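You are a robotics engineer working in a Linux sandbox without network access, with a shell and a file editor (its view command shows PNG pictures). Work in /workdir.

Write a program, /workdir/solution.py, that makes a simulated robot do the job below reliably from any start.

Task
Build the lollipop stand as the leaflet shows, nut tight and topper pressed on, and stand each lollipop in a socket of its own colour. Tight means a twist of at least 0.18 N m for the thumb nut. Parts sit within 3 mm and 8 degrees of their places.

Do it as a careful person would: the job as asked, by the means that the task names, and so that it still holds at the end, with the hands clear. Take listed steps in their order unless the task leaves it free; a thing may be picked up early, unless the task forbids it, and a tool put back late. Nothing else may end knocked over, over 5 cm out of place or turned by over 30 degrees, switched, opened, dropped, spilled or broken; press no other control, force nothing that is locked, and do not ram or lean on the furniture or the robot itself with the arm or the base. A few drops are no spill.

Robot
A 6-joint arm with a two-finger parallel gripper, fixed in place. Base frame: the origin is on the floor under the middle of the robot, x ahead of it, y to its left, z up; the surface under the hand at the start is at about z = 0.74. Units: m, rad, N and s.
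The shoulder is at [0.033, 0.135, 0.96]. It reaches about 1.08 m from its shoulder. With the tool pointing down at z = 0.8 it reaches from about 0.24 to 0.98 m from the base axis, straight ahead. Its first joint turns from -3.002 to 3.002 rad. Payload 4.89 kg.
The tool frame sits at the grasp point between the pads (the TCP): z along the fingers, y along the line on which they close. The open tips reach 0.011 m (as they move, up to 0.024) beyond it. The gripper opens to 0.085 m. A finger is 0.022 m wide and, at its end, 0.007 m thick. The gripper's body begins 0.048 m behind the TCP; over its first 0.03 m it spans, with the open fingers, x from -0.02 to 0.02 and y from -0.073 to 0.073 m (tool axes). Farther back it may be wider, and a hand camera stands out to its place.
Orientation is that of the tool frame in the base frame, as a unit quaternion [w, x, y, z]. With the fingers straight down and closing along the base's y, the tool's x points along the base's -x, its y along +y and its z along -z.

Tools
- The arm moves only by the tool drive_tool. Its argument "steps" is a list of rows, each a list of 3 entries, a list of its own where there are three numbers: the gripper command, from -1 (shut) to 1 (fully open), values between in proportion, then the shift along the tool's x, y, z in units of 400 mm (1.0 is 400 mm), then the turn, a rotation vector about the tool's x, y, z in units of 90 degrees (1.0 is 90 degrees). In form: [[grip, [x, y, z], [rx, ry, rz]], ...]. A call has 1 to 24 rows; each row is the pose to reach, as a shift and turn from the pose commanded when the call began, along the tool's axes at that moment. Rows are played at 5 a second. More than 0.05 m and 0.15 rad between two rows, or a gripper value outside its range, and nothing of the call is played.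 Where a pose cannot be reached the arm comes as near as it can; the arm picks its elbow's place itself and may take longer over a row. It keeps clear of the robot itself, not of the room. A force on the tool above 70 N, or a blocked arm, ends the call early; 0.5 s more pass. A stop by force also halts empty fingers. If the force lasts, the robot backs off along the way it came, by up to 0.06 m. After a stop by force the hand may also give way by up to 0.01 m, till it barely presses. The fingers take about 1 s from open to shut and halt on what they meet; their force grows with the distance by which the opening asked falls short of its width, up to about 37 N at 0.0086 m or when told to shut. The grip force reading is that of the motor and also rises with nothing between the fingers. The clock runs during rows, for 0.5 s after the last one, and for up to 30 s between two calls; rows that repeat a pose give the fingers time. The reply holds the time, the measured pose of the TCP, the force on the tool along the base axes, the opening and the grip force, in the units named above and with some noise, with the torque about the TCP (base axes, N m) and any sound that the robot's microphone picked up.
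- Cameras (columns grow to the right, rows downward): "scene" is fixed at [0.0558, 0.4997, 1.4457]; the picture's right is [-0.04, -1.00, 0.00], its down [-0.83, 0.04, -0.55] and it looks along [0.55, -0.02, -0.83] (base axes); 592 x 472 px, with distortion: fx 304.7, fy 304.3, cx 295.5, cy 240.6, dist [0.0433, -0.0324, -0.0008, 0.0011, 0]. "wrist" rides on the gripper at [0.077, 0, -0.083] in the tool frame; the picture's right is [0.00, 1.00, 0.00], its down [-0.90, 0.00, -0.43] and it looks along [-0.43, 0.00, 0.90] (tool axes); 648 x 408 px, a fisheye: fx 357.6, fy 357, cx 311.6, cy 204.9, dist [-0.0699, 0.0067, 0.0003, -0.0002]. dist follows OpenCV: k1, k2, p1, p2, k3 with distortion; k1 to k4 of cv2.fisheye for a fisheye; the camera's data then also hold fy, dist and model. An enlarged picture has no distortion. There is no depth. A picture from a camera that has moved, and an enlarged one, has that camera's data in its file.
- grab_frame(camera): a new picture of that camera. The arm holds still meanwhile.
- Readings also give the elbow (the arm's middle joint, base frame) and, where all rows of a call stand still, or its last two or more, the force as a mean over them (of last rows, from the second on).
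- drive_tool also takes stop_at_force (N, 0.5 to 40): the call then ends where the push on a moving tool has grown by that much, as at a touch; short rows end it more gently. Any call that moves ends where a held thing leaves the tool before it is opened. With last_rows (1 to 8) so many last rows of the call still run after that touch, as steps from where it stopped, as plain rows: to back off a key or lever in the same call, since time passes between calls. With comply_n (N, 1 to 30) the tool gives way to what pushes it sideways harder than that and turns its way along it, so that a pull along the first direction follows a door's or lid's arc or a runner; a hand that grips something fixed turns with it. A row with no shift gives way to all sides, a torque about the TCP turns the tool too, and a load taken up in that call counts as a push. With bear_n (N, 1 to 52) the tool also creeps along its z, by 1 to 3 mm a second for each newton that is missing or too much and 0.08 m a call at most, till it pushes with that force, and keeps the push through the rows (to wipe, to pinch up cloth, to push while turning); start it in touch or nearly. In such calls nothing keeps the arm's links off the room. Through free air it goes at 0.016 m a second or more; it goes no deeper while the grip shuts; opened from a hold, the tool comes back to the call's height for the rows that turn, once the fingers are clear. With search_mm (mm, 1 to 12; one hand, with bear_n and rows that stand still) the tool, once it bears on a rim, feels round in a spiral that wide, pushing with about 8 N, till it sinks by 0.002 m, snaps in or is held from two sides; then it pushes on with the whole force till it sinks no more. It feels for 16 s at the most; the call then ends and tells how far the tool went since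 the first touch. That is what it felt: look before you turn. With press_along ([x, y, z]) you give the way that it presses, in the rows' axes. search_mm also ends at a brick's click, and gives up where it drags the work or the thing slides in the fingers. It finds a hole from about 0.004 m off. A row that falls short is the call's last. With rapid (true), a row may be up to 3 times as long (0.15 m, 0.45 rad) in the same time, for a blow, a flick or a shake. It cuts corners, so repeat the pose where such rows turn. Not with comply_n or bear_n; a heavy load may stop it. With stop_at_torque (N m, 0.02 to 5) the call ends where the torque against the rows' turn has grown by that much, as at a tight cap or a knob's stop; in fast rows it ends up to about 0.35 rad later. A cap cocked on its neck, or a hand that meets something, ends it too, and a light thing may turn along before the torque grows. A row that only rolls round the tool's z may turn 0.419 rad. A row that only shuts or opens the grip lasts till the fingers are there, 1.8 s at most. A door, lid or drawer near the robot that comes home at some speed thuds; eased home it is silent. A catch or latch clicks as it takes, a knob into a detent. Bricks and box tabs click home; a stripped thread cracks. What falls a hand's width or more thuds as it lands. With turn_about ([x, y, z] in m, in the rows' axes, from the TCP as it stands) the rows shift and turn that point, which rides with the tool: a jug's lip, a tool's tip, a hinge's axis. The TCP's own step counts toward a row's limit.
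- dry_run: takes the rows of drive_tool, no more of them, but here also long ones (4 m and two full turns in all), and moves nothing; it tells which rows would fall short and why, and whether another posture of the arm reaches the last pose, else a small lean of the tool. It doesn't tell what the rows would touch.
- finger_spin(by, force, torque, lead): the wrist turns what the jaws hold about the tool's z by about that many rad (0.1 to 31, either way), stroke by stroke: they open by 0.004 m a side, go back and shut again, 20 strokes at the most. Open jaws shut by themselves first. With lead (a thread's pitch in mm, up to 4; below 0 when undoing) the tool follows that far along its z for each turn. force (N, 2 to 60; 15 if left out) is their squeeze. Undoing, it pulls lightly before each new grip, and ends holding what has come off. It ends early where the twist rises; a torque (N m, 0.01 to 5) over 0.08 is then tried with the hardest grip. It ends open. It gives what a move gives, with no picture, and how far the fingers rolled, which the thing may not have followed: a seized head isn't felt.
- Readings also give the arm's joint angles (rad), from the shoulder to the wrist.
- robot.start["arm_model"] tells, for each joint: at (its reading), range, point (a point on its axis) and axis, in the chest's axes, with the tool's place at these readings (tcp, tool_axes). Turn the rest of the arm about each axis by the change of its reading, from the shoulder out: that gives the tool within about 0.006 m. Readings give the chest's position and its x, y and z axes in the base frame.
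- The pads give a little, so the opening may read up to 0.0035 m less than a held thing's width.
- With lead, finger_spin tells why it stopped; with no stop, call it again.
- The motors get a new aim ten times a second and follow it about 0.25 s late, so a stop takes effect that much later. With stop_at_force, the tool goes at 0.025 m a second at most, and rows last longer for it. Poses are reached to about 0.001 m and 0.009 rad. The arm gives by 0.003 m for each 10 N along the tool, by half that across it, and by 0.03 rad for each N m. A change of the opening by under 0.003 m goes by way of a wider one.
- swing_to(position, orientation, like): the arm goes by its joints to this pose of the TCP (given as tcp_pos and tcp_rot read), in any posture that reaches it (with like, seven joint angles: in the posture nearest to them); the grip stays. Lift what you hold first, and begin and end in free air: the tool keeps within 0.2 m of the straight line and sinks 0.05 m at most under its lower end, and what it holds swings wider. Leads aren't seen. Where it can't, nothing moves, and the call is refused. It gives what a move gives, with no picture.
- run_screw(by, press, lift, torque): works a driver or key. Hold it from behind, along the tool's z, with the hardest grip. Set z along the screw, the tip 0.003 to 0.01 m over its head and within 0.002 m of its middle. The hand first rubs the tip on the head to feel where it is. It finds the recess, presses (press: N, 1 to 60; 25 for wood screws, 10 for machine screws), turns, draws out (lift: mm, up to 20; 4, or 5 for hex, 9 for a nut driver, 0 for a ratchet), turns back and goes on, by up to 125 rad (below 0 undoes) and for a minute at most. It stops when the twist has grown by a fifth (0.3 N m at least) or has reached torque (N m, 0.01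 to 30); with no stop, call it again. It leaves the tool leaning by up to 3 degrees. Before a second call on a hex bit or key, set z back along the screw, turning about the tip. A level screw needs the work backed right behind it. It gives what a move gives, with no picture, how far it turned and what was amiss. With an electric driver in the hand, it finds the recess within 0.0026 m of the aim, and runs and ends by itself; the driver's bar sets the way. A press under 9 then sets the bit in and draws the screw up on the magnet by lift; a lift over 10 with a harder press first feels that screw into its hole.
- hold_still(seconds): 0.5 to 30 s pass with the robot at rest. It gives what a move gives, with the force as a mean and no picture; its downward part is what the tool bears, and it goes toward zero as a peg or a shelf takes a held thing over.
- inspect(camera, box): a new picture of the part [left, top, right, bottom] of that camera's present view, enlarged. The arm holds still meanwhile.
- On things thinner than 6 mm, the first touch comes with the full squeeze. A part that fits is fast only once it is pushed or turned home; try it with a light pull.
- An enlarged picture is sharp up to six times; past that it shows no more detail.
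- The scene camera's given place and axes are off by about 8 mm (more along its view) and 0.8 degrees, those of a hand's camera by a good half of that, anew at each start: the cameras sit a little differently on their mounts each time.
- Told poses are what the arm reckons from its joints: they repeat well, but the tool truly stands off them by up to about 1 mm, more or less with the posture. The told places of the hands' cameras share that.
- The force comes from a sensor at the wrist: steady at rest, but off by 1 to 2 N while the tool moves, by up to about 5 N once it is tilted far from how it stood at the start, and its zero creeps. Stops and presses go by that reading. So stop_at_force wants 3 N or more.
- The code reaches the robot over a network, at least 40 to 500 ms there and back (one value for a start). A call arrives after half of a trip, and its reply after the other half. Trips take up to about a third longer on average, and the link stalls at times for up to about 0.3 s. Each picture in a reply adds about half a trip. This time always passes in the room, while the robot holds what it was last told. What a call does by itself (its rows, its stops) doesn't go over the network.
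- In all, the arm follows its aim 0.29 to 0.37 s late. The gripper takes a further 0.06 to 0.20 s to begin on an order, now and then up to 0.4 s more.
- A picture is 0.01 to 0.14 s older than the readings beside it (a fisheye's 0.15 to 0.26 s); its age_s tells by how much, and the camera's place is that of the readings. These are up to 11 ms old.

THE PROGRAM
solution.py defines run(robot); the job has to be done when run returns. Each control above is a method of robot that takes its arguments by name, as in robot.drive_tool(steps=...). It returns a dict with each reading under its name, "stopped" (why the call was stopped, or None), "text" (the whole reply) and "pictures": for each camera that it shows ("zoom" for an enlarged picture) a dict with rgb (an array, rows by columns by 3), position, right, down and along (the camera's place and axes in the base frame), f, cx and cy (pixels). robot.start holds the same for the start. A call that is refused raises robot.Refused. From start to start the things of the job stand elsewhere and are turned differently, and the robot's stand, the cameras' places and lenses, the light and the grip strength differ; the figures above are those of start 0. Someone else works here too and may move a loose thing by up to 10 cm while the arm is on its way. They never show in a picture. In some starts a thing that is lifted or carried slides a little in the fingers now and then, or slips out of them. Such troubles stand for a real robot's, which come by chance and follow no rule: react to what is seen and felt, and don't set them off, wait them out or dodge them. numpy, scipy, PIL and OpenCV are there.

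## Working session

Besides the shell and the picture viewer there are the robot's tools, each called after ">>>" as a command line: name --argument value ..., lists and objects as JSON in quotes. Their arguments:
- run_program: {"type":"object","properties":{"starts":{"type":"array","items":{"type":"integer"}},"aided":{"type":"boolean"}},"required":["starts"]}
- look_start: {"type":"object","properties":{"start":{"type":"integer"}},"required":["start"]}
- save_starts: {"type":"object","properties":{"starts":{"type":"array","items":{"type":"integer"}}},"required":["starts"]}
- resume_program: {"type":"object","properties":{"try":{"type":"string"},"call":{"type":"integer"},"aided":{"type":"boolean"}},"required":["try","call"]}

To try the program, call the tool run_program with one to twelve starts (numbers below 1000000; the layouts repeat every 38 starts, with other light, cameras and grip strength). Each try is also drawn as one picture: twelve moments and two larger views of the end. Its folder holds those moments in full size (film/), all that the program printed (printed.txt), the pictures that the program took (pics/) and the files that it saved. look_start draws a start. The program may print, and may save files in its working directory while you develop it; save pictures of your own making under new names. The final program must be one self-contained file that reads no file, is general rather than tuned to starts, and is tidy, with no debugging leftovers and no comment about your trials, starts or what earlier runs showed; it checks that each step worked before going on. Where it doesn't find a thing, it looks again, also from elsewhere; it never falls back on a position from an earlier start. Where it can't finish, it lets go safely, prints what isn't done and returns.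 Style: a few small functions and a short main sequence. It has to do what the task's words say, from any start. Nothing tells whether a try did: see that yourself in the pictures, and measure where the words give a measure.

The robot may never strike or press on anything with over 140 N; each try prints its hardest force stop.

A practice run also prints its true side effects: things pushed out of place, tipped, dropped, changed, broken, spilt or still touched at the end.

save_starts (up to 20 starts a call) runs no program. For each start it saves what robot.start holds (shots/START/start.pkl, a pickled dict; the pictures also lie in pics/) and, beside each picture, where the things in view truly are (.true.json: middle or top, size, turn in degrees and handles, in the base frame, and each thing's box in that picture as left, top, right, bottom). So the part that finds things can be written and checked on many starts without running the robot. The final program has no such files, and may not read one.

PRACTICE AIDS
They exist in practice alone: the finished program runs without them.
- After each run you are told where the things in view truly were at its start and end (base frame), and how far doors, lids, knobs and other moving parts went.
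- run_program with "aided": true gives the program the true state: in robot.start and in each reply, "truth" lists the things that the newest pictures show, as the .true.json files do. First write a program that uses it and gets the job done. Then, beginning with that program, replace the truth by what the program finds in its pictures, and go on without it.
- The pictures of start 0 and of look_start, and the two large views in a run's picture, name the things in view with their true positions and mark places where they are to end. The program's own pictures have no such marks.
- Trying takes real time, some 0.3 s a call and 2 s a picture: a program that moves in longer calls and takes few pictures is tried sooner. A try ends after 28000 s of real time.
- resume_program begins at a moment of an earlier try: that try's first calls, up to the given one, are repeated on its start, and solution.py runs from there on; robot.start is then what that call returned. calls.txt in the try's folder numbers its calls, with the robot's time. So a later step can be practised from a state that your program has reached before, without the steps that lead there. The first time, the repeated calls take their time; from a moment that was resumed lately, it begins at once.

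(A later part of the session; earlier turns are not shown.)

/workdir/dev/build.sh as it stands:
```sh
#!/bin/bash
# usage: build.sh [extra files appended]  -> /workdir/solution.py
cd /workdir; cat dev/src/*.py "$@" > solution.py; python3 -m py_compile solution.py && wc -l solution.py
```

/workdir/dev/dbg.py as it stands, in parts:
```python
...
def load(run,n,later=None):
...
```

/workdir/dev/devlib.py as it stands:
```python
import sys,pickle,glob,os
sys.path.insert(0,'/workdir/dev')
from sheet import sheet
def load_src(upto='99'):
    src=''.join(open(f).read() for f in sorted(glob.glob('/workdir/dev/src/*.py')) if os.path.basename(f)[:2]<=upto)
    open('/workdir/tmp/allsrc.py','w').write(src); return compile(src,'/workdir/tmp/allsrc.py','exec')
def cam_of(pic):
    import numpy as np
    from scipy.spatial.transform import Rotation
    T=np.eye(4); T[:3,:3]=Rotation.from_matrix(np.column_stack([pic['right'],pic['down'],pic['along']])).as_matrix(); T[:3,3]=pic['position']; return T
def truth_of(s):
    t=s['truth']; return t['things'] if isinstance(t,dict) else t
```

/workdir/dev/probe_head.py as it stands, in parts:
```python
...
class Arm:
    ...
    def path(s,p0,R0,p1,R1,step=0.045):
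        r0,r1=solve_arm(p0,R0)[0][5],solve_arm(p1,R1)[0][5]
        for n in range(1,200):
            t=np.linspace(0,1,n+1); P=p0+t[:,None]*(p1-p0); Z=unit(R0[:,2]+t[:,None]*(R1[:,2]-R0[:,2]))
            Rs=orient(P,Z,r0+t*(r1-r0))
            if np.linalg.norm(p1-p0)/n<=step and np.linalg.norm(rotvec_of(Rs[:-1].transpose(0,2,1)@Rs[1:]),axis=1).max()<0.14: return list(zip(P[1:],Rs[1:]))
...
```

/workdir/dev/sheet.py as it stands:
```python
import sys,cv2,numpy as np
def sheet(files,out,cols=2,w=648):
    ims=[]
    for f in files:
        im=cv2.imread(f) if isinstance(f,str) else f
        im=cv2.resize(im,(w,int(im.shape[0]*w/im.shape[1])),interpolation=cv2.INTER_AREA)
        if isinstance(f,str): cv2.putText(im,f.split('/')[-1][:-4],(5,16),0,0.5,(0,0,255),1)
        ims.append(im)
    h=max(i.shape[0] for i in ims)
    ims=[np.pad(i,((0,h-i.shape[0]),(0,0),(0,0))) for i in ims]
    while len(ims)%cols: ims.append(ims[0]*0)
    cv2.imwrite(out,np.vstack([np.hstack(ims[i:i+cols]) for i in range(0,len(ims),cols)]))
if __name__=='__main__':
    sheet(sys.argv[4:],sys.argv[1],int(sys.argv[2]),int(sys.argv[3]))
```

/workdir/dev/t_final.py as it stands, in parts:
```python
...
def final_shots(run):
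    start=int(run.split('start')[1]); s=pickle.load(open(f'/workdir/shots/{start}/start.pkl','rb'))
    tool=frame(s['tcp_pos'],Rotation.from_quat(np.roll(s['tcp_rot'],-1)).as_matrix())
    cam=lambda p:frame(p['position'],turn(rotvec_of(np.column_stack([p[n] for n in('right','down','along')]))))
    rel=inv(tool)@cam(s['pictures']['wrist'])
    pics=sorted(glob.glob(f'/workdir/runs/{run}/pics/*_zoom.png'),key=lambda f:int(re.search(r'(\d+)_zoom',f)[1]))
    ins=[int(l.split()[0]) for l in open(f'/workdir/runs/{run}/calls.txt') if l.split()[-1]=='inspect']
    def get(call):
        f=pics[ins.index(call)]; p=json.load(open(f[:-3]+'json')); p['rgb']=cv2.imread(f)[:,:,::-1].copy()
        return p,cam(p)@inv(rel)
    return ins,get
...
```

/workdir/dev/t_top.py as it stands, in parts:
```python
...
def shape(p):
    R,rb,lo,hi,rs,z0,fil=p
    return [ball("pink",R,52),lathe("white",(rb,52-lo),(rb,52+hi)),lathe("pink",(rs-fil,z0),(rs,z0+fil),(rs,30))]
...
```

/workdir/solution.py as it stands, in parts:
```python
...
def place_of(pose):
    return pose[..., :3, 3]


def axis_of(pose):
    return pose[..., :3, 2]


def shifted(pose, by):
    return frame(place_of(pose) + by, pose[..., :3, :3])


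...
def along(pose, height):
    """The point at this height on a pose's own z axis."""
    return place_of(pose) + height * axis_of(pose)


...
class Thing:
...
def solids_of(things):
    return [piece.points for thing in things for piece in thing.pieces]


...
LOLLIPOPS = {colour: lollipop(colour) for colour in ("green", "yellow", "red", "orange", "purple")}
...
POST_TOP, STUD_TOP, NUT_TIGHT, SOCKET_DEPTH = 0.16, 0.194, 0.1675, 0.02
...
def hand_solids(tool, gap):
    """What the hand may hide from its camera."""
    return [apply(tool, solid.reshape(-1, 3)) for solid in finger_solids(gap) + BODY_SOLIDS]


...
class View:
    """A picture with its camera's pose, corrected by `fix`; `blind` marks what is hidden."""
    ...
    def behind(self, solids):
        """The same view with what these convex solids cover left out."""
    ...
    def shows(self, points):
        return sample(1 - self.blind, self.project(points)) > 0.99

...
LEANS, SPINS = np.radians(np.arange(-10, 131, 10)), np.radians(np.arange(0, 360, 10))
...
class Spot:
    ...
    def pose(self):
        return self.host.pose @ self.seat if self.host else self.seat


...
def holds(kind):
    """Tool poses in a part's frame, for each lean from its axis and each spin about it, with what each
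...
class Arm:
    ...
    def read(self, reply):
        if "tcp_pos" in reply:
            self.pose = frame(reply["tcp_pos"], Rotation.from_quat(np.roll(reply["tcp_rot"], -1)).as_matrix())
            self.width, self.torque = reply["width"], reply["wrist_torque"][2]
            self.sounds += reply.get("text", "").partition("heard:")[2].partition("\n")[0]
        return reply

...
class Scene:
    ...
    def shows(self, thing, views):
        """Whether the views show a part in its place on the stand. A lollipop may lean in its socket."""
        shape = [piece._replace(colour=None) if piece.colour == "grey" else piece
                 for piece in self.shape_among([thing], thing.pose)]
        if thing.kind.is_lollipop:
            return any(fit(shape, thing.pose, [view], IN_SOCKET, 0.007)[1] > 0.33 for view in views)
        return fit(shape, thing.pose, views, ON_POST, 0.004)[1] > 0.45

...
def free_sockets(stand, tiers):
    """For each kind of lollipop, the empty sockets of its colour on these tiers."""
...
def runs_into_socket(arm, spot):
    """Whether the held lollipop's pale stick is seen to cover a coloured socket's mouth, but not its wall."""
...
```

View /workdir/tmp/a.png

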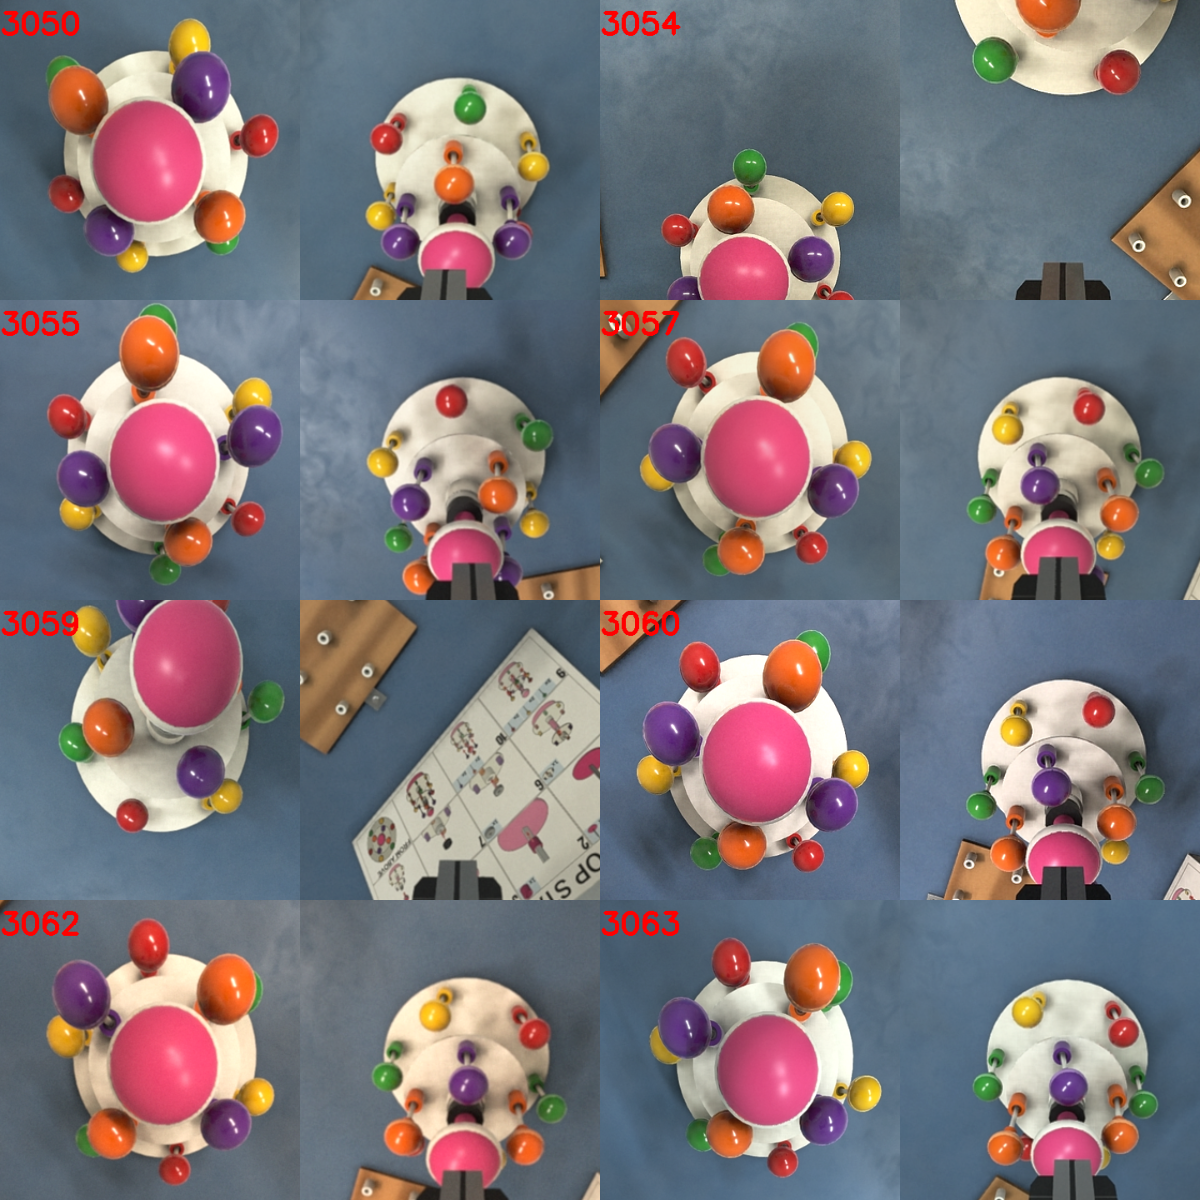

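```bash
cd /workdir/dev; cat > t_guard.py <<'E'
from dbg import *
import os,re
bad=0;n=0;leans=[]
for d in sorted(glob.glob('/workdir/runs/0[34][1237]_start*')):
    r=os.path.basename(d)
    if not glob.glob(d+'/shots/*.pkl'): continue
    for m in re.finditer(r'#(\d+) in socket',open(d+'/log.txt').read()):
        i=int(m[1]); arm,sc,v=load(r,i); arm.look=lambda box:v; tip=place_of(arm.pose@arm.held.pose)
        spots=[s for ss in free_sockets([],sc.tiers).values() for s in ss]; spot=min(spots,key=lambda s:np.linalg.norm(place_of(s.pose)-tip)); n+=1
        a=-axis_of(arm.held.pose); leans.append(np.degrees(np.arctan2(a[0],a[2])))
        if not runs_into_socket(arm,spot): bad+=1; print(r,i,leans[-1])
print(n,bad,np.percentile(leans,[0,2,10,50]))
# geometry: which leans keep the mouth in sight
K=LOLLIPOPS['red']; arm,sc,v=load(r,i); v0=View(pickle.load(open(f'/workdir/runs/{r}/shots/{i:03d}.pkl','rb'))['pic']|{'rgb':v.rgb},1,arm.fix).behind(hand_solids(arm.pose,arm.width))
for L,h in zip(LEANS[:6],holds(K)[0][:6,0]):
    t=Thing(K,arm.pose@inv(h)); print(round(np.degrees(L)),v0.behind(solids_of([t])[:1]).shows(along(t.pose,SOCKET_DEPTH)),end='; ')
E
python3 t_guard.py; cd ..; dev/build.sh; awk 'length>120' solution.py; sed -n '/^def fit_held/,/^# ----/p' solution.py
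```

```text
417 0 [15.7 26.6 30.1 49.6]
1925 solution.py
def fit_held(thing, tool, view):
    """A held part as the view shows it; it may have slid, or turned between the pads."""
    kind, ball = thing.kind, thing.kind.has_ball

    def pivot(pose):
        x = unit(np.cross(tool[:3, 1], axis_of(pose)))
        return frame(along(pose, kind.grip), np.column_stack([x, np.cross(axis_of(pose), x), axis_of(pose)]))

    def swung(pose, angles, about=(0, 1, 0)):
        return pivot(pose) @ frame(np.zeros(3), turn(np.outer(angles, about))) @ inv(pivot(pose)) @ pose

    def fitted(guess, play, reach):
        """A pose that hides much of the outline is not the better for it."""
        pose, score = fit(kind.shape, guess, [view], play, reach, pivot(guess))
        now, before = (sum(len(part[1]) for part in outline(view, each, kind.shape)) for each in (pose, thing.pose))
        return pose, score * min(1, 1.2 * now / max(before, 1))

    snug = (0.001, 0.0007, 0.0015, 0.06 if ball else 0.01, 0.1 if ball else 0.02, 0.05 if kind.keyed else 1e-6)
    loose = (0.006, 0.001, 0.006, 0.2 if ball else 0.02, 0.2, 0.1 if kind.keyed else 1e-6)
    others = [(guess, snug, 0.004) for guess in swung(thing.pose, [0.08, -0.08, 0.16, -0.16], (1, 0, 0)) if ball]
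    others += [(guess, loose, 0.012) for guess in swung(thing.pose, [0, 0.2, -0.2, 0.45, -0.45, 0.8, -0.8])]
    best, score = fitted(thing.pose, snug, 0.006)
    for way in others:
        if score < 0.72 and (other := fitted(*way))[1] > score + 0.15:
            best, score = other
    if kind.is_lollipop and min(axis_of(best) @ axis_of(tool), axis_of(thing.pose) @ axis_of(tool)) < -0.4:
        guesses = swung(best, np.linspace(-0.6, 0.6, 241))
        end = stick_end(view, best, place_of(thing.pose))
        off = np.linalg.norm(view.project(place_of(guesses)) - end, axis=1) / view.scale(place_of(best))
        guess = guesses[np.hypot(off / 0.0005, angle_between(axis_of(guesses), axis_of(thing.pose)) / 0.1).argmin()]
        best, score = fitted(guess, snug, 0.0015)
    return Thing(kind, best, score)


# ---------------------------------------------------------------- keeping clear
Traceback (most recent call last):
  File "/workdir/dev/t_guard.py", line 14, in <module>
    K=LOLLIPOPS['red']; arm,sc,v=load(r,i); v0=View(pickle.load(open(f'/workdir/runs/{r}/shots/{i:03d}.pkl','rb'))['pic']|{'rgb':v.rgb},1,arm.fix).behind(hand_solids(arm.pose,arm.width))
                                 ~~~~^^^^^
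  File "/workdir/dev/dbg.py", line 10, in load
    d=pickle.load(open(glob.glob(f'/workdir/runs/{run}/shots/{n:03d}.pkl')[0],'rb'))
                       ~~~~~~~~~~~~~~~~~~~~~~~~~~~~~~~~~~~~~~~~~~~~~~~~~~~^^^
IndexError: list index out of range
```

```bash
cd /workdir/dev; python3 - <<'E'
from dbg import *
r,i='042_start2301',63
K=LOLLIPOPS['red']; arm,sc,v=load(r,i)
for L,h in zip(LEANS[:6],holds(K)[0][:6,0]):
    print(round(np.degrees(L)),[bool(v.behind(solids_of([t])[:1]).shows(along(t.pose,SOCKET_DEPTH))) for d in (-.006,-.003,0,.003) for t in [Thing(K,arm.pose@shifted(inv(h),[d,0,0]))]],end='; ')
E
cd ..; cp -r dev/src tmp/src_v10; cp solution.py tmp/final_v10.py; md5sum solution.py
```

```text
-10 [True, True, True, True]; 0 [True, True, True, True]; 10 [True, True, True, True]; 20 [True, True, True, True]; 30 [True, True, True, True]; 40 [True, True, True, True]; 285183788452892e33b4417bc14f9f5f  solution.py
```

>>> run_program --starts '[3819,3824,3825,3826,3827,3829,3830,3831]' --aided false

```text
start 3819: the program ran to its end; ended at 1366 s after 575 calls; force stops 0; side effects: none; picture: runs/046_start3819/film.png
truly, at the start (base frame, m): stand foot middle [0.739, -0.104, 0.837], turned 18.0 degrees; large tier middle [0.491, 0.073, 0.755], turned 0.0 degrees; small tier middle [0.783, 0.085, 0.755], turned -108.0 degrees; short sleeve middle [0.632, 0.334, 0.751], turned 1.0 degrees; long sleeve middle [0.509, 0.196, 0.77], turned 104.0 degrees; collar middle [0.365, 0.183, 0.744], turned 114.0 degrees; lollipop middle [0.619, -0.359, 0.756], turned 86.0 degrees; lollipop middle [0.384, -0.398, 0.748], turned -100.0 degrees; lollipop middle [0.577, -0.527, 0.753], turned 166.0 degrees; lollipop middle [0.676, -0.236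, 0.748], turned 91.0 degrees; lollipop middle [0.52, -0.204, 0.748], turned -44.0 degrees; lollipop middle [0.744, -0.479, 0.749], turned -20.0 degrees; lollipop middle [0.452, -0.335, 0.748], turned -102.0 degrees; lollipop middle [0.624, -0.343, 0.761], turned -33.0 degrees; lollipop middle [0.474, -0.484, 0.748], turned -3.0 degrees; lollipop middle [0.77, -0.331, 0.748], turned -103.0 degrees
truly, at the end (base frame, m): stand foot middle [0.699, -0.036, 0.837], turned 17.0 degrees; large tier middle [0.699, -0.036, 0.795], turned 14.0 degrees; small tier middle [0.699, -0.036, 0.884], turned -168.0 degrees; long sleeve middle [0.699, -0.035, 0.84], turned 96.0 degrees; collar middle [0.699, -0.035, 0.903], turned 68.0 degrees; lollipop middle [0.774, -0.015, 0.832], turned -81.0 degrees; lollipop middle [0.719, 0.034, 0.832], turned 0.0 degrees; lollipop middle [0.752, -0.091, 0.832], turned -130.0 degrees; lollipop middle [0.628, -0.053, 0.832], turned 119.0 degrees; lollipop middle [0.679, -0.112, 0.832], turned 150.0 degrees; lollipop middle [0.649, 0.019, 0.832], turned -50.0 degrees; lollipop middle [0.723, 0.001, 0.921], turned -13.0 degrees; lollipop middle [0.735, -0.06, 0.921], turned -113.0 degrees; lollipop middle [0.676, -0.07, 0.921], turned 157.0 degrees; lollipop middle [0.663, -0.01, 0.921], turned 77.0 degrees; thumb nut middle [0.699, -0.036, 0.914], turned 87.0 degrees

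start 3824: the program ran to its end; ended at 1260 s after 550 calls; force stops 0; side effects: none; picture: runs/046_start3824/film.png
truly, at the start (base frame, m): stand foot middle [0.505, 0.356, 0.837], turned 145.0 degrees; large tier middle [0.427, 0.551, 0.755], turned 138.0 degrees; small tier middle [0.655, 0.644, 0.755], turned -148.0 degrees; short sleeve middle [0.221, 0.759, 0.751], turned 72.0 degrees; long sleeve middle [0.249, 0.835, 0.77], turned -143.0 degrees; lollipop middle [0.734, 0.47, 0.748], turned -50.0 degrees; lollipop middle [0.609, 0.516, 0.748], turned -43.0 degrees; lollipop middle [0.635, 0.463, 0.748], turned -52.0 degrees; lollipop middle [0.676, 0.129, 0.748], turned -105.0 degrees; lollipop middle [0.831, 0.053, 0.748], turned -96.0 degrees; lollipop middle [0.819, 0.392, 0.748], turned -152.0 degrees; lollipop middle [0.608, 0.05, 0.748], turned 112.0 degrees; lollipop middle [0.469, 0.18, 0.748], turned -38.0 degrees; lollipop middle [0.702, 0.271, 0.756], turned 81.0 degrees; lollipop middle [0.823, 0.339, 0.748], turned 86.0 degrees; thumb nut middle [0.191, 0.408, 0.747], turned 169.0 degrees
truly, at the end (base frame, m): stand foot middle [0.505, 0.356, 0.837], turned 143.0 degrees; large tier middle [0.505, 0.356, 0.795], turned 140.0 degrees; small tier middle [0.505, 0.356, 0.884], turned 138.0 degrees; long sleeve middle [0.504, 0.356, 0.84], turned 153.0 degrees; collar middle [0.504, 0.356, 0.903], turned 140.0 degrees; lollipop middle [0.734, 0.47, 0.748], turned -50.0 degrees; lollipop middle [0.609, 0.516, 0.748], turned -43.0 degrees; lollipop middle [0.635, 0.463, 0.748], turned -52.0 degrees; lollipop middle [0.676, 0.129, 0.748], turned -105.0 degrees; lollipop middle [0.831, 0.053, 0.748], turned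 -96.0 degrees; lollipop middle [0.819, 0.392, 0.748], turned -152.0 degrees; lollipop middle [0.608, 0.05, 0.748], turned 112.0 degrees; lollipop middle [0.469, 0.18, 0.748], turned -38.0 degrees; lollipop middle [0.702, 0.271, 0.756], turned 81.0 degrees; lollipop middle [0.823, 0.339, 0.748], turned 86.0 degrees; thumb nut middle [0.505, 0.356, 0.914], turned -36.0 degrees
Not done: the topper is not in sight. Still to place: topper, green lollipop, green lollipop, yellow lollipop, yellow lollipop, red lollipop, red lollipop, orange lollipop, orange lollipop, purple lollipop, purple lollipop.

start 3825: the program ran to its end; ended at 1153 s after 481 calls; force stops 0; side effects: none; picture: runs/046_start3825/film.png
truly, at the start (base frame, m): stand foot middle [0.463, 0.395, 0.837], turned 42.0 degrees; large tier middle [0.166, 0.513, 0.755], turned -74.0 degrees; small tier middle [0.434, 0.64, 0.755], turned 132.0 degrees; short sleeve middle [0.045, 0.781, 0.751], turned 100.0 degrees; long sleeve middle [0.254, 0.643, 0.77], turned 166.0 degrees; collar middle [0.37, 0.566, 0.744], turned -5.0 degrees; lollipop middle [0.735, 0.236, 0.752], turned 25.0 degrees; lollipop middle [0.405, 0.511, 0.748], turned -20.0 degrees; lollipop middle [0.453, 0.1, 0.748], turned 131.0 degrees; lollipop middle [0.599, 0.147, 0.752], turned 101.0 degrees; lollipop middle [0.507, 0.509, 0.748], turned 48.0 degrees; lollipop middle [0.766, 0.326, 0.748], turned 140.0 degrees; lollipop middle [0.424, 0.249, 0.749], turned 148.0 degrees; lollipop middle [0.773, 0.11, 0.748], turned -80.0 degrees; lollipop middle [0.284, 0.291, 0.748], turned -79.0 degrees; lollipop middle [0.614, 0.355, 0.756], turned -171.0 degrees
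truly, at the end (base frame, m): large tier middle [0.46, 0.395, 0.795], turned -147.0 degrees; small tier middle [0.459, 0.395, 0.884], turned 31.0 degrees; collar middle [0.46, 0.395, 0.903], turned -50.0 degrees; lollipop middle [0.523, 0.436, 0.832], turned -50.0 degrees; lollipop middle [0.458, 0.47, 0.832], turned -19.0 degrees; lollipop middle [0.525, 0.36, 0.832], turned -132.0 degrees; lollipop middle [0.398, 0.352, 0.832], turned -82.0 degrees; lollipop middle [0.462, 0.318, 0.832], turned 158.0 degrees; lollipop middle [0.392, 0.432, 0.832], turned 89.0 degrees; lollipop middle [0.449, 0.352, 0.921], turned -94.0 degrees; lollipop middle [0.415, 0.407, 0.921], turned 57.0 degrees; lollipop middle [0.47, 0.438, 0.921], turned -23.0 degrees; lollipop middle [0.501, 0.382, 0.921], turned -93.0 degrees; thumb nut middle [0.46, 0.395, 0.914], turned 58.0 degrees; ball topper middle [0.46, 0.395, 0.963], turned 83.0 degrees

start 3826: the program ran to its end; ended at 1205 s after 574 calls; force stops 0; side effects: none; picture: runs/046_start3826/film.png
truly, at the start (base frame, m): stand foot middle [0.506, 0.39, 0.837], turned -133.0 degrees; large tier middle [0.221, 0.471, 0.755], turned -30.0 degrees; small tier middle [0.59, 0.591, 0.755], turned -45.0 degrees; short sleeve middle [0.231, 0.854, 0.751], turned -42.0 degrees; long sleeve middle [0.462, 0.511, 0.77], turned -3.0 degrees; collar middle [0.111, 0.712, 0.744], turned -138.0 degrees; lollipop middle [0.643, 0.278, 0.756], turned -140.0 degrees; lollipop middle [0.622, 0.448, 0.748], turned 28.0 degrees; lollipop middle [0.456, 0.053, 0.748], turned 157.0 degrees; lollipop middle [0.574, 0.096, 0.748], turned -118.0 degrees; lollipop middle [0.835, 0.248, 0.748], turned 59.0 degrees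; lollipop middle [0.3, 0.289, 0.748], turned 96.0 degrees; lollipop middle [0.699, 0.169, 0.756], turned -2.0 degrees; lollipop middle [0.887, 0.138, 0.748], turned 53.0 degrees; lollipop middle [0.769, 0.198, 0.752], turned 60.0 degrees; lollipop middle [0.774, 0.1, 0.748], turned 60.0 degrees
truly, at the end (base frame, m): large tier middle [0.505, 0.389, 0.795], turned -138.0 degrees; small tier middle [0.506, 0.39, 0.884], turned -139.0 degrees; collar middle [0.505, 0.39, 0.903], turned 171.0 degrees; lollipop middle [0.563, 0.441, 0.832], turned -22.0 degrees; lollipop middle [0.524, 0.315, 0.832], turned 178.0 degrees; lollipop middle [0.431, 0.41, 0.832], turned 68.0 degrees; lollipop middle [0.447, 0.34, 0.832], turned 118.0 degrees; lollipop middle [0.488, 0.461, 0.832], turned -3.0 degrees; lollipop middle [0.577, 0.366, 0.832], turned -81.0 degrees; lollipop middle [0.508, 0.434, 0.921], turned 41.0 degrees; lollipop middle [0.461, 0.392, 0.921], turned 107.0 degrees; lollipop middle [0.504, 0.343, 0.921], turned 172.0 degrees; lollipop middle [0.548, 0.388, 0.921], turned 126.0 degrees; thumb nut middle [0.505, 0.389, 0.914], turned 96.0 degrees; ball topper middle [0.505, 0.389, 0.963], turned 94.0 degrees

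start 3827: the program ran to its end; ended at 1236 s after 532 calls; force stops 0; side effects: none; picture: runs/046_start3827/film.png
truly, at the start (base frame, m): stand foot middle [0.294, 0.361, 0.837], turned -144.0 degrees; large tier middle [0.083, 0.462, 0.755], turned -180.0 degrees; small tier middle [0.488, 0.715, 0.755], turned 73.0 degrees; short sleeve middle [0.301, 0.945, 0.751], turned 173.0 degrees; long sleeve middle [0.274, 0.637, 0.77], turned 18.0 degrees; collar middle [-0.047, 0.673, 0.744], turned 46.0 degrees; lollipop middle [0.415, 0.292, 0.748], turned 2.0 degrees; lollipop middle [0.515, 0.504, 0.748], turned -95.0 degrees; lollipop middle [0.775, 0.228, 0.748], turned -176.0 degrees; lollipop middle [0.609, 0.372, 0.752], turned 115.0 degrees; lollipop middle [0.409, 0.584, 0.748], turned -20.0 degrees; lollipop middle [0.398, 0.433, 0.748], turned -121.0 degrees; lollipop middle [0.334, 0.151, 0.748], turned 108.0 degrees; lollipop middle [0.719, 0.152, 0.748], turned -59.0 degrees; lollipop middle [0.616, 0.254, 0.756], turned -95.0 degrees; lollipop middle [0.667, 0.442, 0.748], turned -102.0 degrees
truly, at the end (base frame, m): stand foot middle [0.318, 0.401, 0.837], turned -147.0 degrees; large tier middle [0.319, 0.401, 0.795], turned -150.0 degrees; small tier middle [0.319, 0.401, 0.884], turned 28.0 degrees; lollipop middle [0.254, 0.366, 0.832], turned 85.0 degrees; lollipop middle [0.317, 0.323, 0.832], turned -145.0 degrees; lollipop middle [0.382, 0.361, 0.832], turned -136.0 degrees; lollipop middle [0.383, 0.437, 0.832], turned -55.0 degrees; lollipop middle [0.322, 0.478, 0.831], turned 5.0 degrees; lollipop middle [0.253, 0.439, 0.832], turned 55.0 degrees; lollipop middle [0.303, 0.36, 0.921], turned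 -178.0 degrees; lollipop middle [0.274, 0.412, 0.921], turned 53.0 degrees; lollipop middle [0.332, 0.442, 0.921], turned 140.0 degrees; lollipop middle [0.363, 0.389, 0.921], turned -117.0 degrees; thumb nut middle [0.318, 0.401, 0.914], turned -60.0 degrees; ball topper middle [0.318, 0.401, 0.963], turned 170.0 degrees

start 3829: the program ran to its end; ended at 1645 s after 767 calls; force stops 0; side effects: none; picture: runs/046_start3829/film.png
truly, at the start (base frame, m): stand foot middle [0.548, 0.5, 0.837], turned -72.0 degrees; large tier middle [0.371, 0.617, 0.755], turned -43.0 degrees; small tier middle [0.485, 0.824, 0.755], turned -116.0 degrees; short sleeve middle [0.182, 0.895, 0.751], turned 146.0 degrees; long sleeve middle [0.347, 0.784, 0.77], turned -75.0 degrees; collar middle [0.28, 0.891, 0.749], turned 62.0 degrees; lollipop middle [0.647, 0.176, 0.748], turned 20.0 degrees; lollipop middle [0.95, 0.353, 0.748], turned -40.0 degrees; lollipop middle [0.682, 0.568, 0.748], turned 103.0 degrees; lollipop middle [0.685, 0.223, 0.748], turned 47.0 degrees; lollipop middle [0.873, 0.343, 0.748], turned 135.0 degrees; lollipop middle [0.667, 0.326, 0.753], turned 81.0 degrees; lollipop middle [0.759, 0.499, 0.752], turned 94.0 degrees; lollipop middle [0.474, 0.394, 0.748], turned -24.0 degrees; lollipop middle [0.738, 0.725, 0.748], turned -80.0 degrees; lollipop middle [0.855, 0.435, 0.748], turned -153.0 degrees
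truly, at the end (base frame, m): stand foot middle [0.503, 0.515, 0.837], turned -70.0 degrees; large tier middle [0.503, 0.515, 0.795], turned -70.0 degrees; small tier middle [0.503, 0.515, 0.885], turned -70.0 degrees; collar middle [0.539, 1.081, 0.754], turned 49.0 degrees; lollipop middle [0.647, 0.176, 0.748], turned 20.0 degrees; lollipop middle [0.95, 0.353, 0.748], turned -40.0 degrees; lollipop middle [0.682, 0.568, 0.748], turned 103.0 degrees; lollipop middle [0.685, 0.223, 0.748], turned 47.0 degrees; lollipop middle [0.873, 0.343, 0.748], turned 135.0 degrees; lollipop middle [0.667, 0.326, 0.753], turned 81.0 degrees; lollipop middle [0.759, 0.499, 0.752], turned 94.0 degrees; lollipop middle [0.474, 0.394, 0.748], turned -24.0 degrees; lollipop middle [0.542, 0.255, 0.748], turned -152.0 degrees; lollipop middle [0.855, 0.435, 0.748], turned -153.0 degrees; thumb nut middle [0.217, 0.637, 0.747], turned -130.0 degrees; ball topper middle [0.606, 0.721, 0.778], turned -179.0 degrees
Not done: the collar is not in sight. Still to place: collar, thumb nut, topper, green lollipop, green lollipop, yellow lollipop, yellow lollipop, red lollipop, red lollipop, orange lollipop, orange lollipop, purple lollipop, purple lollipop.

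start 3830: the program ran to its end; ended at 1434 s after 667 calls; force stops 0; side effects: none; picture: runs/046_start3830/film.png
truly, at the start (base frame, m): stand foot middle [0.343, 0.309, 0.837], turned -25.0 degrees; large tier middle [0.258, 0.532, 0.755], turned -58.0 degrees; small tier middle [0.604, 0.724, 0.755], turned -114.0 degrees; short sleeve middle [0.05, 0.512, 0.751], turned 138.0 degrees; long sleeve middle [0.483, 0.787, 0.77], turned 82.0 degrees; collar middle [0.014, 0.62, 0.744], turned -38.0 degrees; lollipop middle [0.64, 0.371, 0.753], turned -113.0 degrees; lollipop middle [0.47, 0.193, 0.748], turned -61.0 degrees; lollipop middle [0.524, 0.463, 0.748], turned -139.0 degrees; lollipop middle [0.592, 0.182, 0.753], turned 164.0 degrees; lollipop middle [0.667, -0.009, 0.748], turned -165.0 degrees; lollipop middle [0.668, 0.204, 0.756], turned -66.0 degrees; lollipop middle [0.538, 0.105, 0.748], turned -143.0 degrees; lollipop middle [0.749, 0.28, 0.748], turned 43.0 degrees; lollipop middle [0.431, 0.667, 0.748], turned 117.0 degrees; lollipop middle [0.47, 0.391, 0.748], turned 147.0 degrees
truly, at the end (base frame, m): large tier middle [0.382, 0.287, 0.795], turned -29.0 degrees; small tier middle [0.382, 0.287, 0.884], turned 149.0 degrees; collar middle [0.382, 0.286, 0.903], turned -119.0 degrees; lollipop middle [0.447, 0.248, 0.832], turned -94.0 degrees; lollipop middle [0.447, 0.328, 0.832], turned -34.0 degrees; lollipop middle [0.387, 0.209, 0.832], turned -164.0 degrees; lollipop middle [0.313, 0.323, 0.832], turned 47.0 degrees; lollipop middle [0.314, 0.247, 0.832], turned 106.0 degrees; lollipop middle [0.381, 0.36, 0.832], turned -13.0 degrees; lollipop middle [0.341, 0.278, 0.921], turned 81.0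 degrees; lollipop middle [0.39, 0.245, 0.921], turned 174.0 degrees; lollipop middle [0.425, 0.296, 0.921], turned -66.0 degrees; lollipop middle [0.374, 0.328, 0.921], turned -5.0 degrees; thumb nut middle [0.382, 0.287, 0.914], turned 53.0 degrees; ball topper middle [0.382, 0.287, 0.963], turned -136.0 degrees

start 3831: the program ran to its end; ended at 1167 s after 527 calls; force stops 0; side effects: none; picture: runs/046_start3831/film.png
truly, at the start (base frame, m): stand foot middle [0.612, -0.249, 0.837], turned 90.0 degrees; large tier middle [0.403, -0.138, 0.755], turned -12.0 degrees; small tier middle [0.676, -0.056, 0.755], turned 79.0 degrees; short sleeve middle [0.816, 0.158, 0.758], turned 88.0 degrees; long sleeve middle [0.973, 0.009, 0.77], turned -63.0 degrees; collar middle [0.699, 0.08, 0.744], turned 7.0 degrees; lollipop middle [0.465, -0.33, 0.748], turned -85.0 degrees; lollipop middle [0.656, -0.472, 0.756], turned 132.0 degrees; lollipop middle [0.537, -0.686, 0.748], turned -80.0 degrees; lollipop middle [0.722, -0.659, 0.748], turned -16.0 degrees; lollipop middle [0.731, -0.357, 0.748], turned -94.0 degrees; lollipop middle [0.356, -0.463, 0.748], turned 117.0 degrees; lollipop middle [0.467, -0.454, 0.748], turned -40.0 degrees; lollipop middle [0.749, -0.255, 0.748], turned 162.0 degrees; lollipop middle [0.469, -0.603, 0.748], turned -62.0 degrees; lollipop middle [0.631, -0.649, 0.748], turned -103.0 degrees
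truly, at the end (base frame, m): stand foot middle [0.612, -0.249, 0.837], turned 90.0 degrees; large tier middle [0.612, -0.249, 0.795], turned -94.0 degrees; small tier middle [0.612, -0.249, 0.884], turned 84.0 degrees; long sleeve middle [0.611, -0.248, 0.84], turned -126.0 degrees; collar middle [0.611, -0.249, 0.903], turned -43.0 degrees; lollipop middle [0.619, -0.172, 0.831], turned -29.0 degrees; lollipop middle [0.543, -0.28, 0.832], turned 101.0 degrees; lollipop middle [0.604, -0.324, 0.832], turned 151.0 degrees; lollipop middle [0.547, -0.208, 0.832], turned 42.0 degrees; lollipop middle [0.68, -0.216, 0.832], turned -38.0 degrees; lollipop middle [0.583, -0.218, 0.921], turned -117.0 degrees; lollipop middle [0.576, -0.279, 0.921], turned 110.0 degrees; lollipop middle [0.637, -0.282, 0.921], turned -171.0 degrees; lollipop middle [0.646, -0.221, 0.921], turned -26.0 degrees; thumb nut middle [0.612, -0.249, 0.914], turned 123.0 degrees; ball topper middle [0.612, -0.249, 0.963], turned 92.0 degrees
```

```bash
cd /workdir; cat > dev/t_sheet.py <<'E'
import sys,glob,re,cv2,numpy as np
from sheet import sheet
run='/workdir/runs/'+sys.argv[1]; a,b=int(sys.argv[2]),int(sys.argv[3])
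pics=sorted(glob.glob(run+'/pics/*_zoom.png'),key=lambda f:int(re.search(r'(\d+)_zoom',f)[1]))
ins=[c for c in (l.split() for l in open(run+'/calls.txt')) if c[-1]=='inspect']
ims=[]
for p,c in zip(pics,ins):
    if a<=int(c[0])<=b:
        im=cv2.imread(p); im=cv2.resize(im,(300,int(im.shape[0]*300/im.shape[1])),interpolation=cv2.INTER_AREA)
        cv2.putText(im,f"{c[0]} {c[1]}",(5,16),0,0.5,(0,255,255),1); ims.append(im)
sheet(ims,'/workdir/tmp/'+(sys.argv[4] if len(sys.argv)>4 else 'a')+'.png',5,300)
E
for r in 046_start3824 046_start3829; do awk '{printf "%s ", substr($4,1,1)=="i"?"["$1"]":substr($4,1,1)}' runs/$r/calls.txt | tr -d ' ' | cut -c1-1300; echo; done
```

```text
dd[3]d[5]d[7]d[9]d[11]d[13]d[15]d[17]d[19]d[21]d[23]d[25]d[27]d[29]dddd[34]d[36]dddddd[43]d[45]dddd[50]d[52]dddddd[59]dd[62]dddd[67]d[69]dddddd[76]d[78]dddd[83]d[85]ddddd[91]d[93]dddd[98]d[100]dddd[105]d[107]dddd[112]d[114]dddd[119]ddfffdddddddddddddddddddddddddddddddddddddddddddddddddddddddddddddddddddddddddddddddddddddddddddddddddddddddddddddddddddddddddddd[249]d[251]d[253]d[255]d[257]d[259]dddddddd[268]d[270]d[272]d[274]d[276]d[278]d[280]d[282]d[284]d[286]d[288]d[290]d[292]d[294]d[296]d[298]d[300]d[302]d[304]d[306]d[308]dd[311]d[313]d[315]d[317]d[319]d[321]d[323]dd[326]ddd[330]d[332]d[334]d[336]d[338]d[340]d[342]d[344]d[346]d[348]d[350]d[352]d[354]d[356]d[358]d[360]d[362]d[364]d[366]dd[369]d[371]d[373]d[375]d[377]d[379]d[381]ddd[385]d[387]d[389]d[391]d[393]d[395]d[397]d[399]d[401]d[403]d[405]d[407]d[409]d[411]d[413]d[415]d[417]d[419]d[421]dd[424]d[426]d[428]d[430]d[432]d[434]d[436]ddd[440]d[442]d[444]d[446]d[448]d[450]d[452]d[454]d[456]d[458]d[460]d[462]d[464]d[466]d[468]d[470]d[472]d[474]d[476]dd[479]d[481]d[483]d[485]d[487]d[489]d[491]dd[494]ddd[498]d[500]d[502]d[504]d[506]d[508]d[510]d[512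]d[514]d[516]d[518]d[520]d[522]d[524]d[526]d[528]d[530]d[532]d[534]dd[537]d[539]d[541]d[543]d[545]d[547]d[549]d

dd[3]d[5]d[7]d[9]d[11]d[13]d[15]d[17]d[19]d[21]d[23]d[25]d[27]d[29]dddd[34]d[36]dddddddd[45]d[47]d[49]d[51]d[53]dd[56]d[58]dddd[63]d[65]dddddd[72]dd[75]dddd[80]d[82]dddhdd[89]d[91]dddd[96]d[98]dddddd[105]d[107]dddd[112]d[114]dddddd[121]d[123]dddd[128]d[130]ddddd[136]d[138]dddd[143]d[145]dddd[150]d[152]d[154]d[156]d[158]dd[161]d[163]d[165]d[167]d[169]d[171]d[173]d[175]d[177]d[179]d[181]d[183]d[185]d[187]d[189]d[191]d[193]d[195]d[197]d[199]d[201]d[203]d[205]d[207]dd[210]d[212]d[214]d[216]d[218]d[220]d[222]d[224]ddd[228]d[230]d[232]d[234]d[236]d[238]d[240]d[242]d[244]d[246]d[248]d[250]d[252]d[254]d[256]d[258]d[260]d[262]d[264]d[266]dd[269]d[271]d[273]d[275]d[277]d[279]d[281]d[283]ddd[287]d[289]d[291]d[293]d[295]d[297]d[299]d[301]d[303]d[305]d[307]d[309]d[311]d[313]d[315]d[317]d[319]d[321]d[323]d[325]d[327]dd[330]d[332]d[334]d[336]d[338]d[340]d[342]d[344]ddd[348]d[350]d[352]d[354]d[356]d[358]d[360]d[362]d[364]d[366]d[368]d[370]d[372]d[374]d[376]d[378]d[380]d[382]d[384]d[386]d[388]d[390]dd[393]d[395]d[397]d[399]d[401]d[403]d[405]d[407]ddd[411]d[413]d[415]d[417]d[419]d[421]d[423]d[425]d[427]d[429]d[431]d[433]d[435]d[437]d[439]d[441]d[443]d[445]d[447]d[449]dd[452]d[454]d[456]d[458]d[460]d[462]d[464]d[466]ddd[470]d[472]d[474]d[476]d[478]dd[481]d[483]d[485]d[487]dd[490]d[492]d[494]d[496]d
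```

View /workdir/runs/046_start3824/film.png

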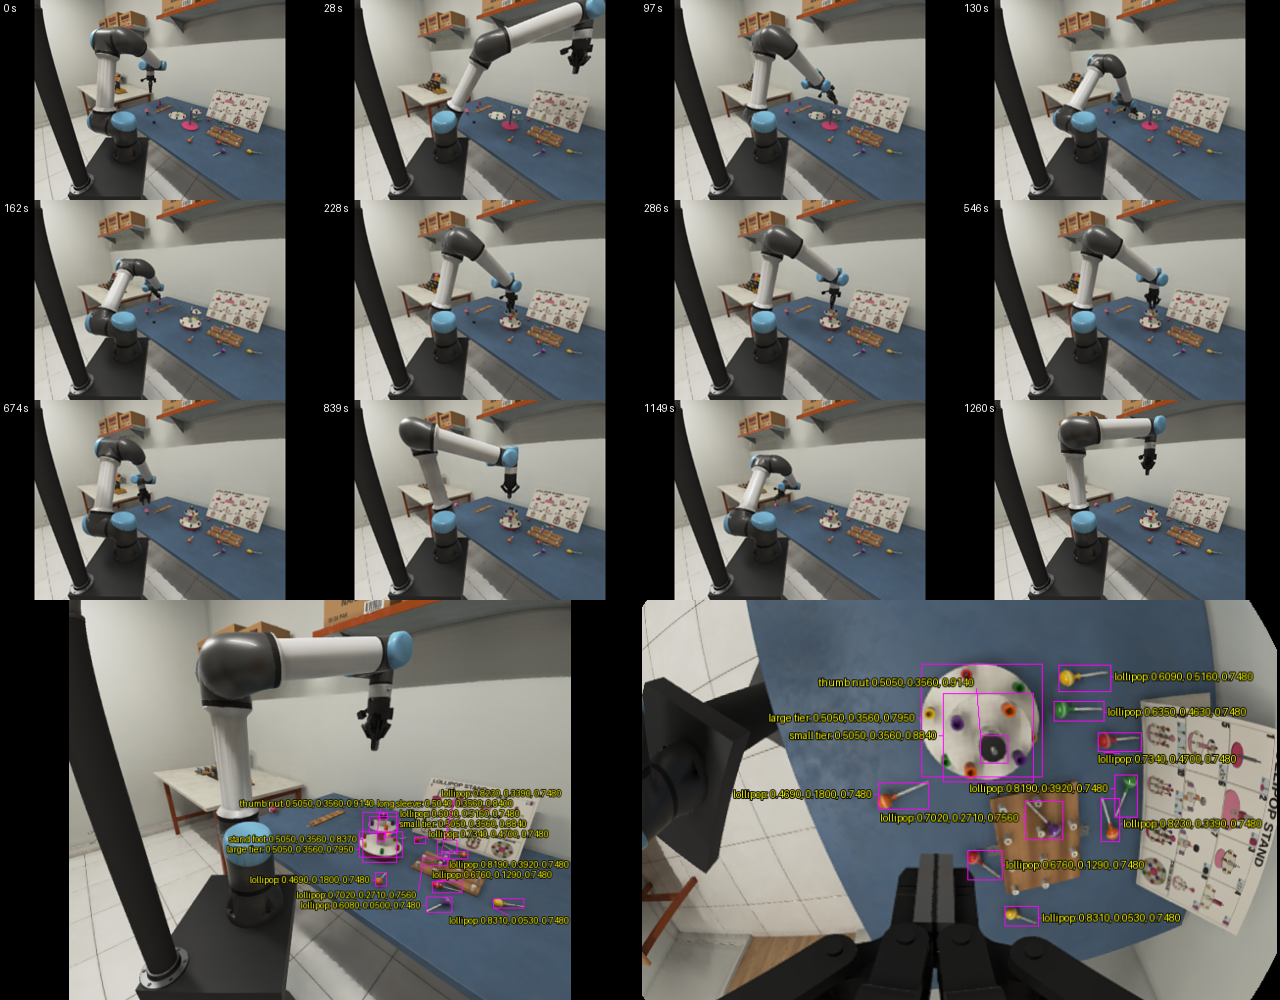

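```bash
cd /workdir/dev; python3 t_sheet.py 046_start3824 257 312 a; python3 t_sheet.py 046_start3829 123 170 b
```

```text
(no output)
```

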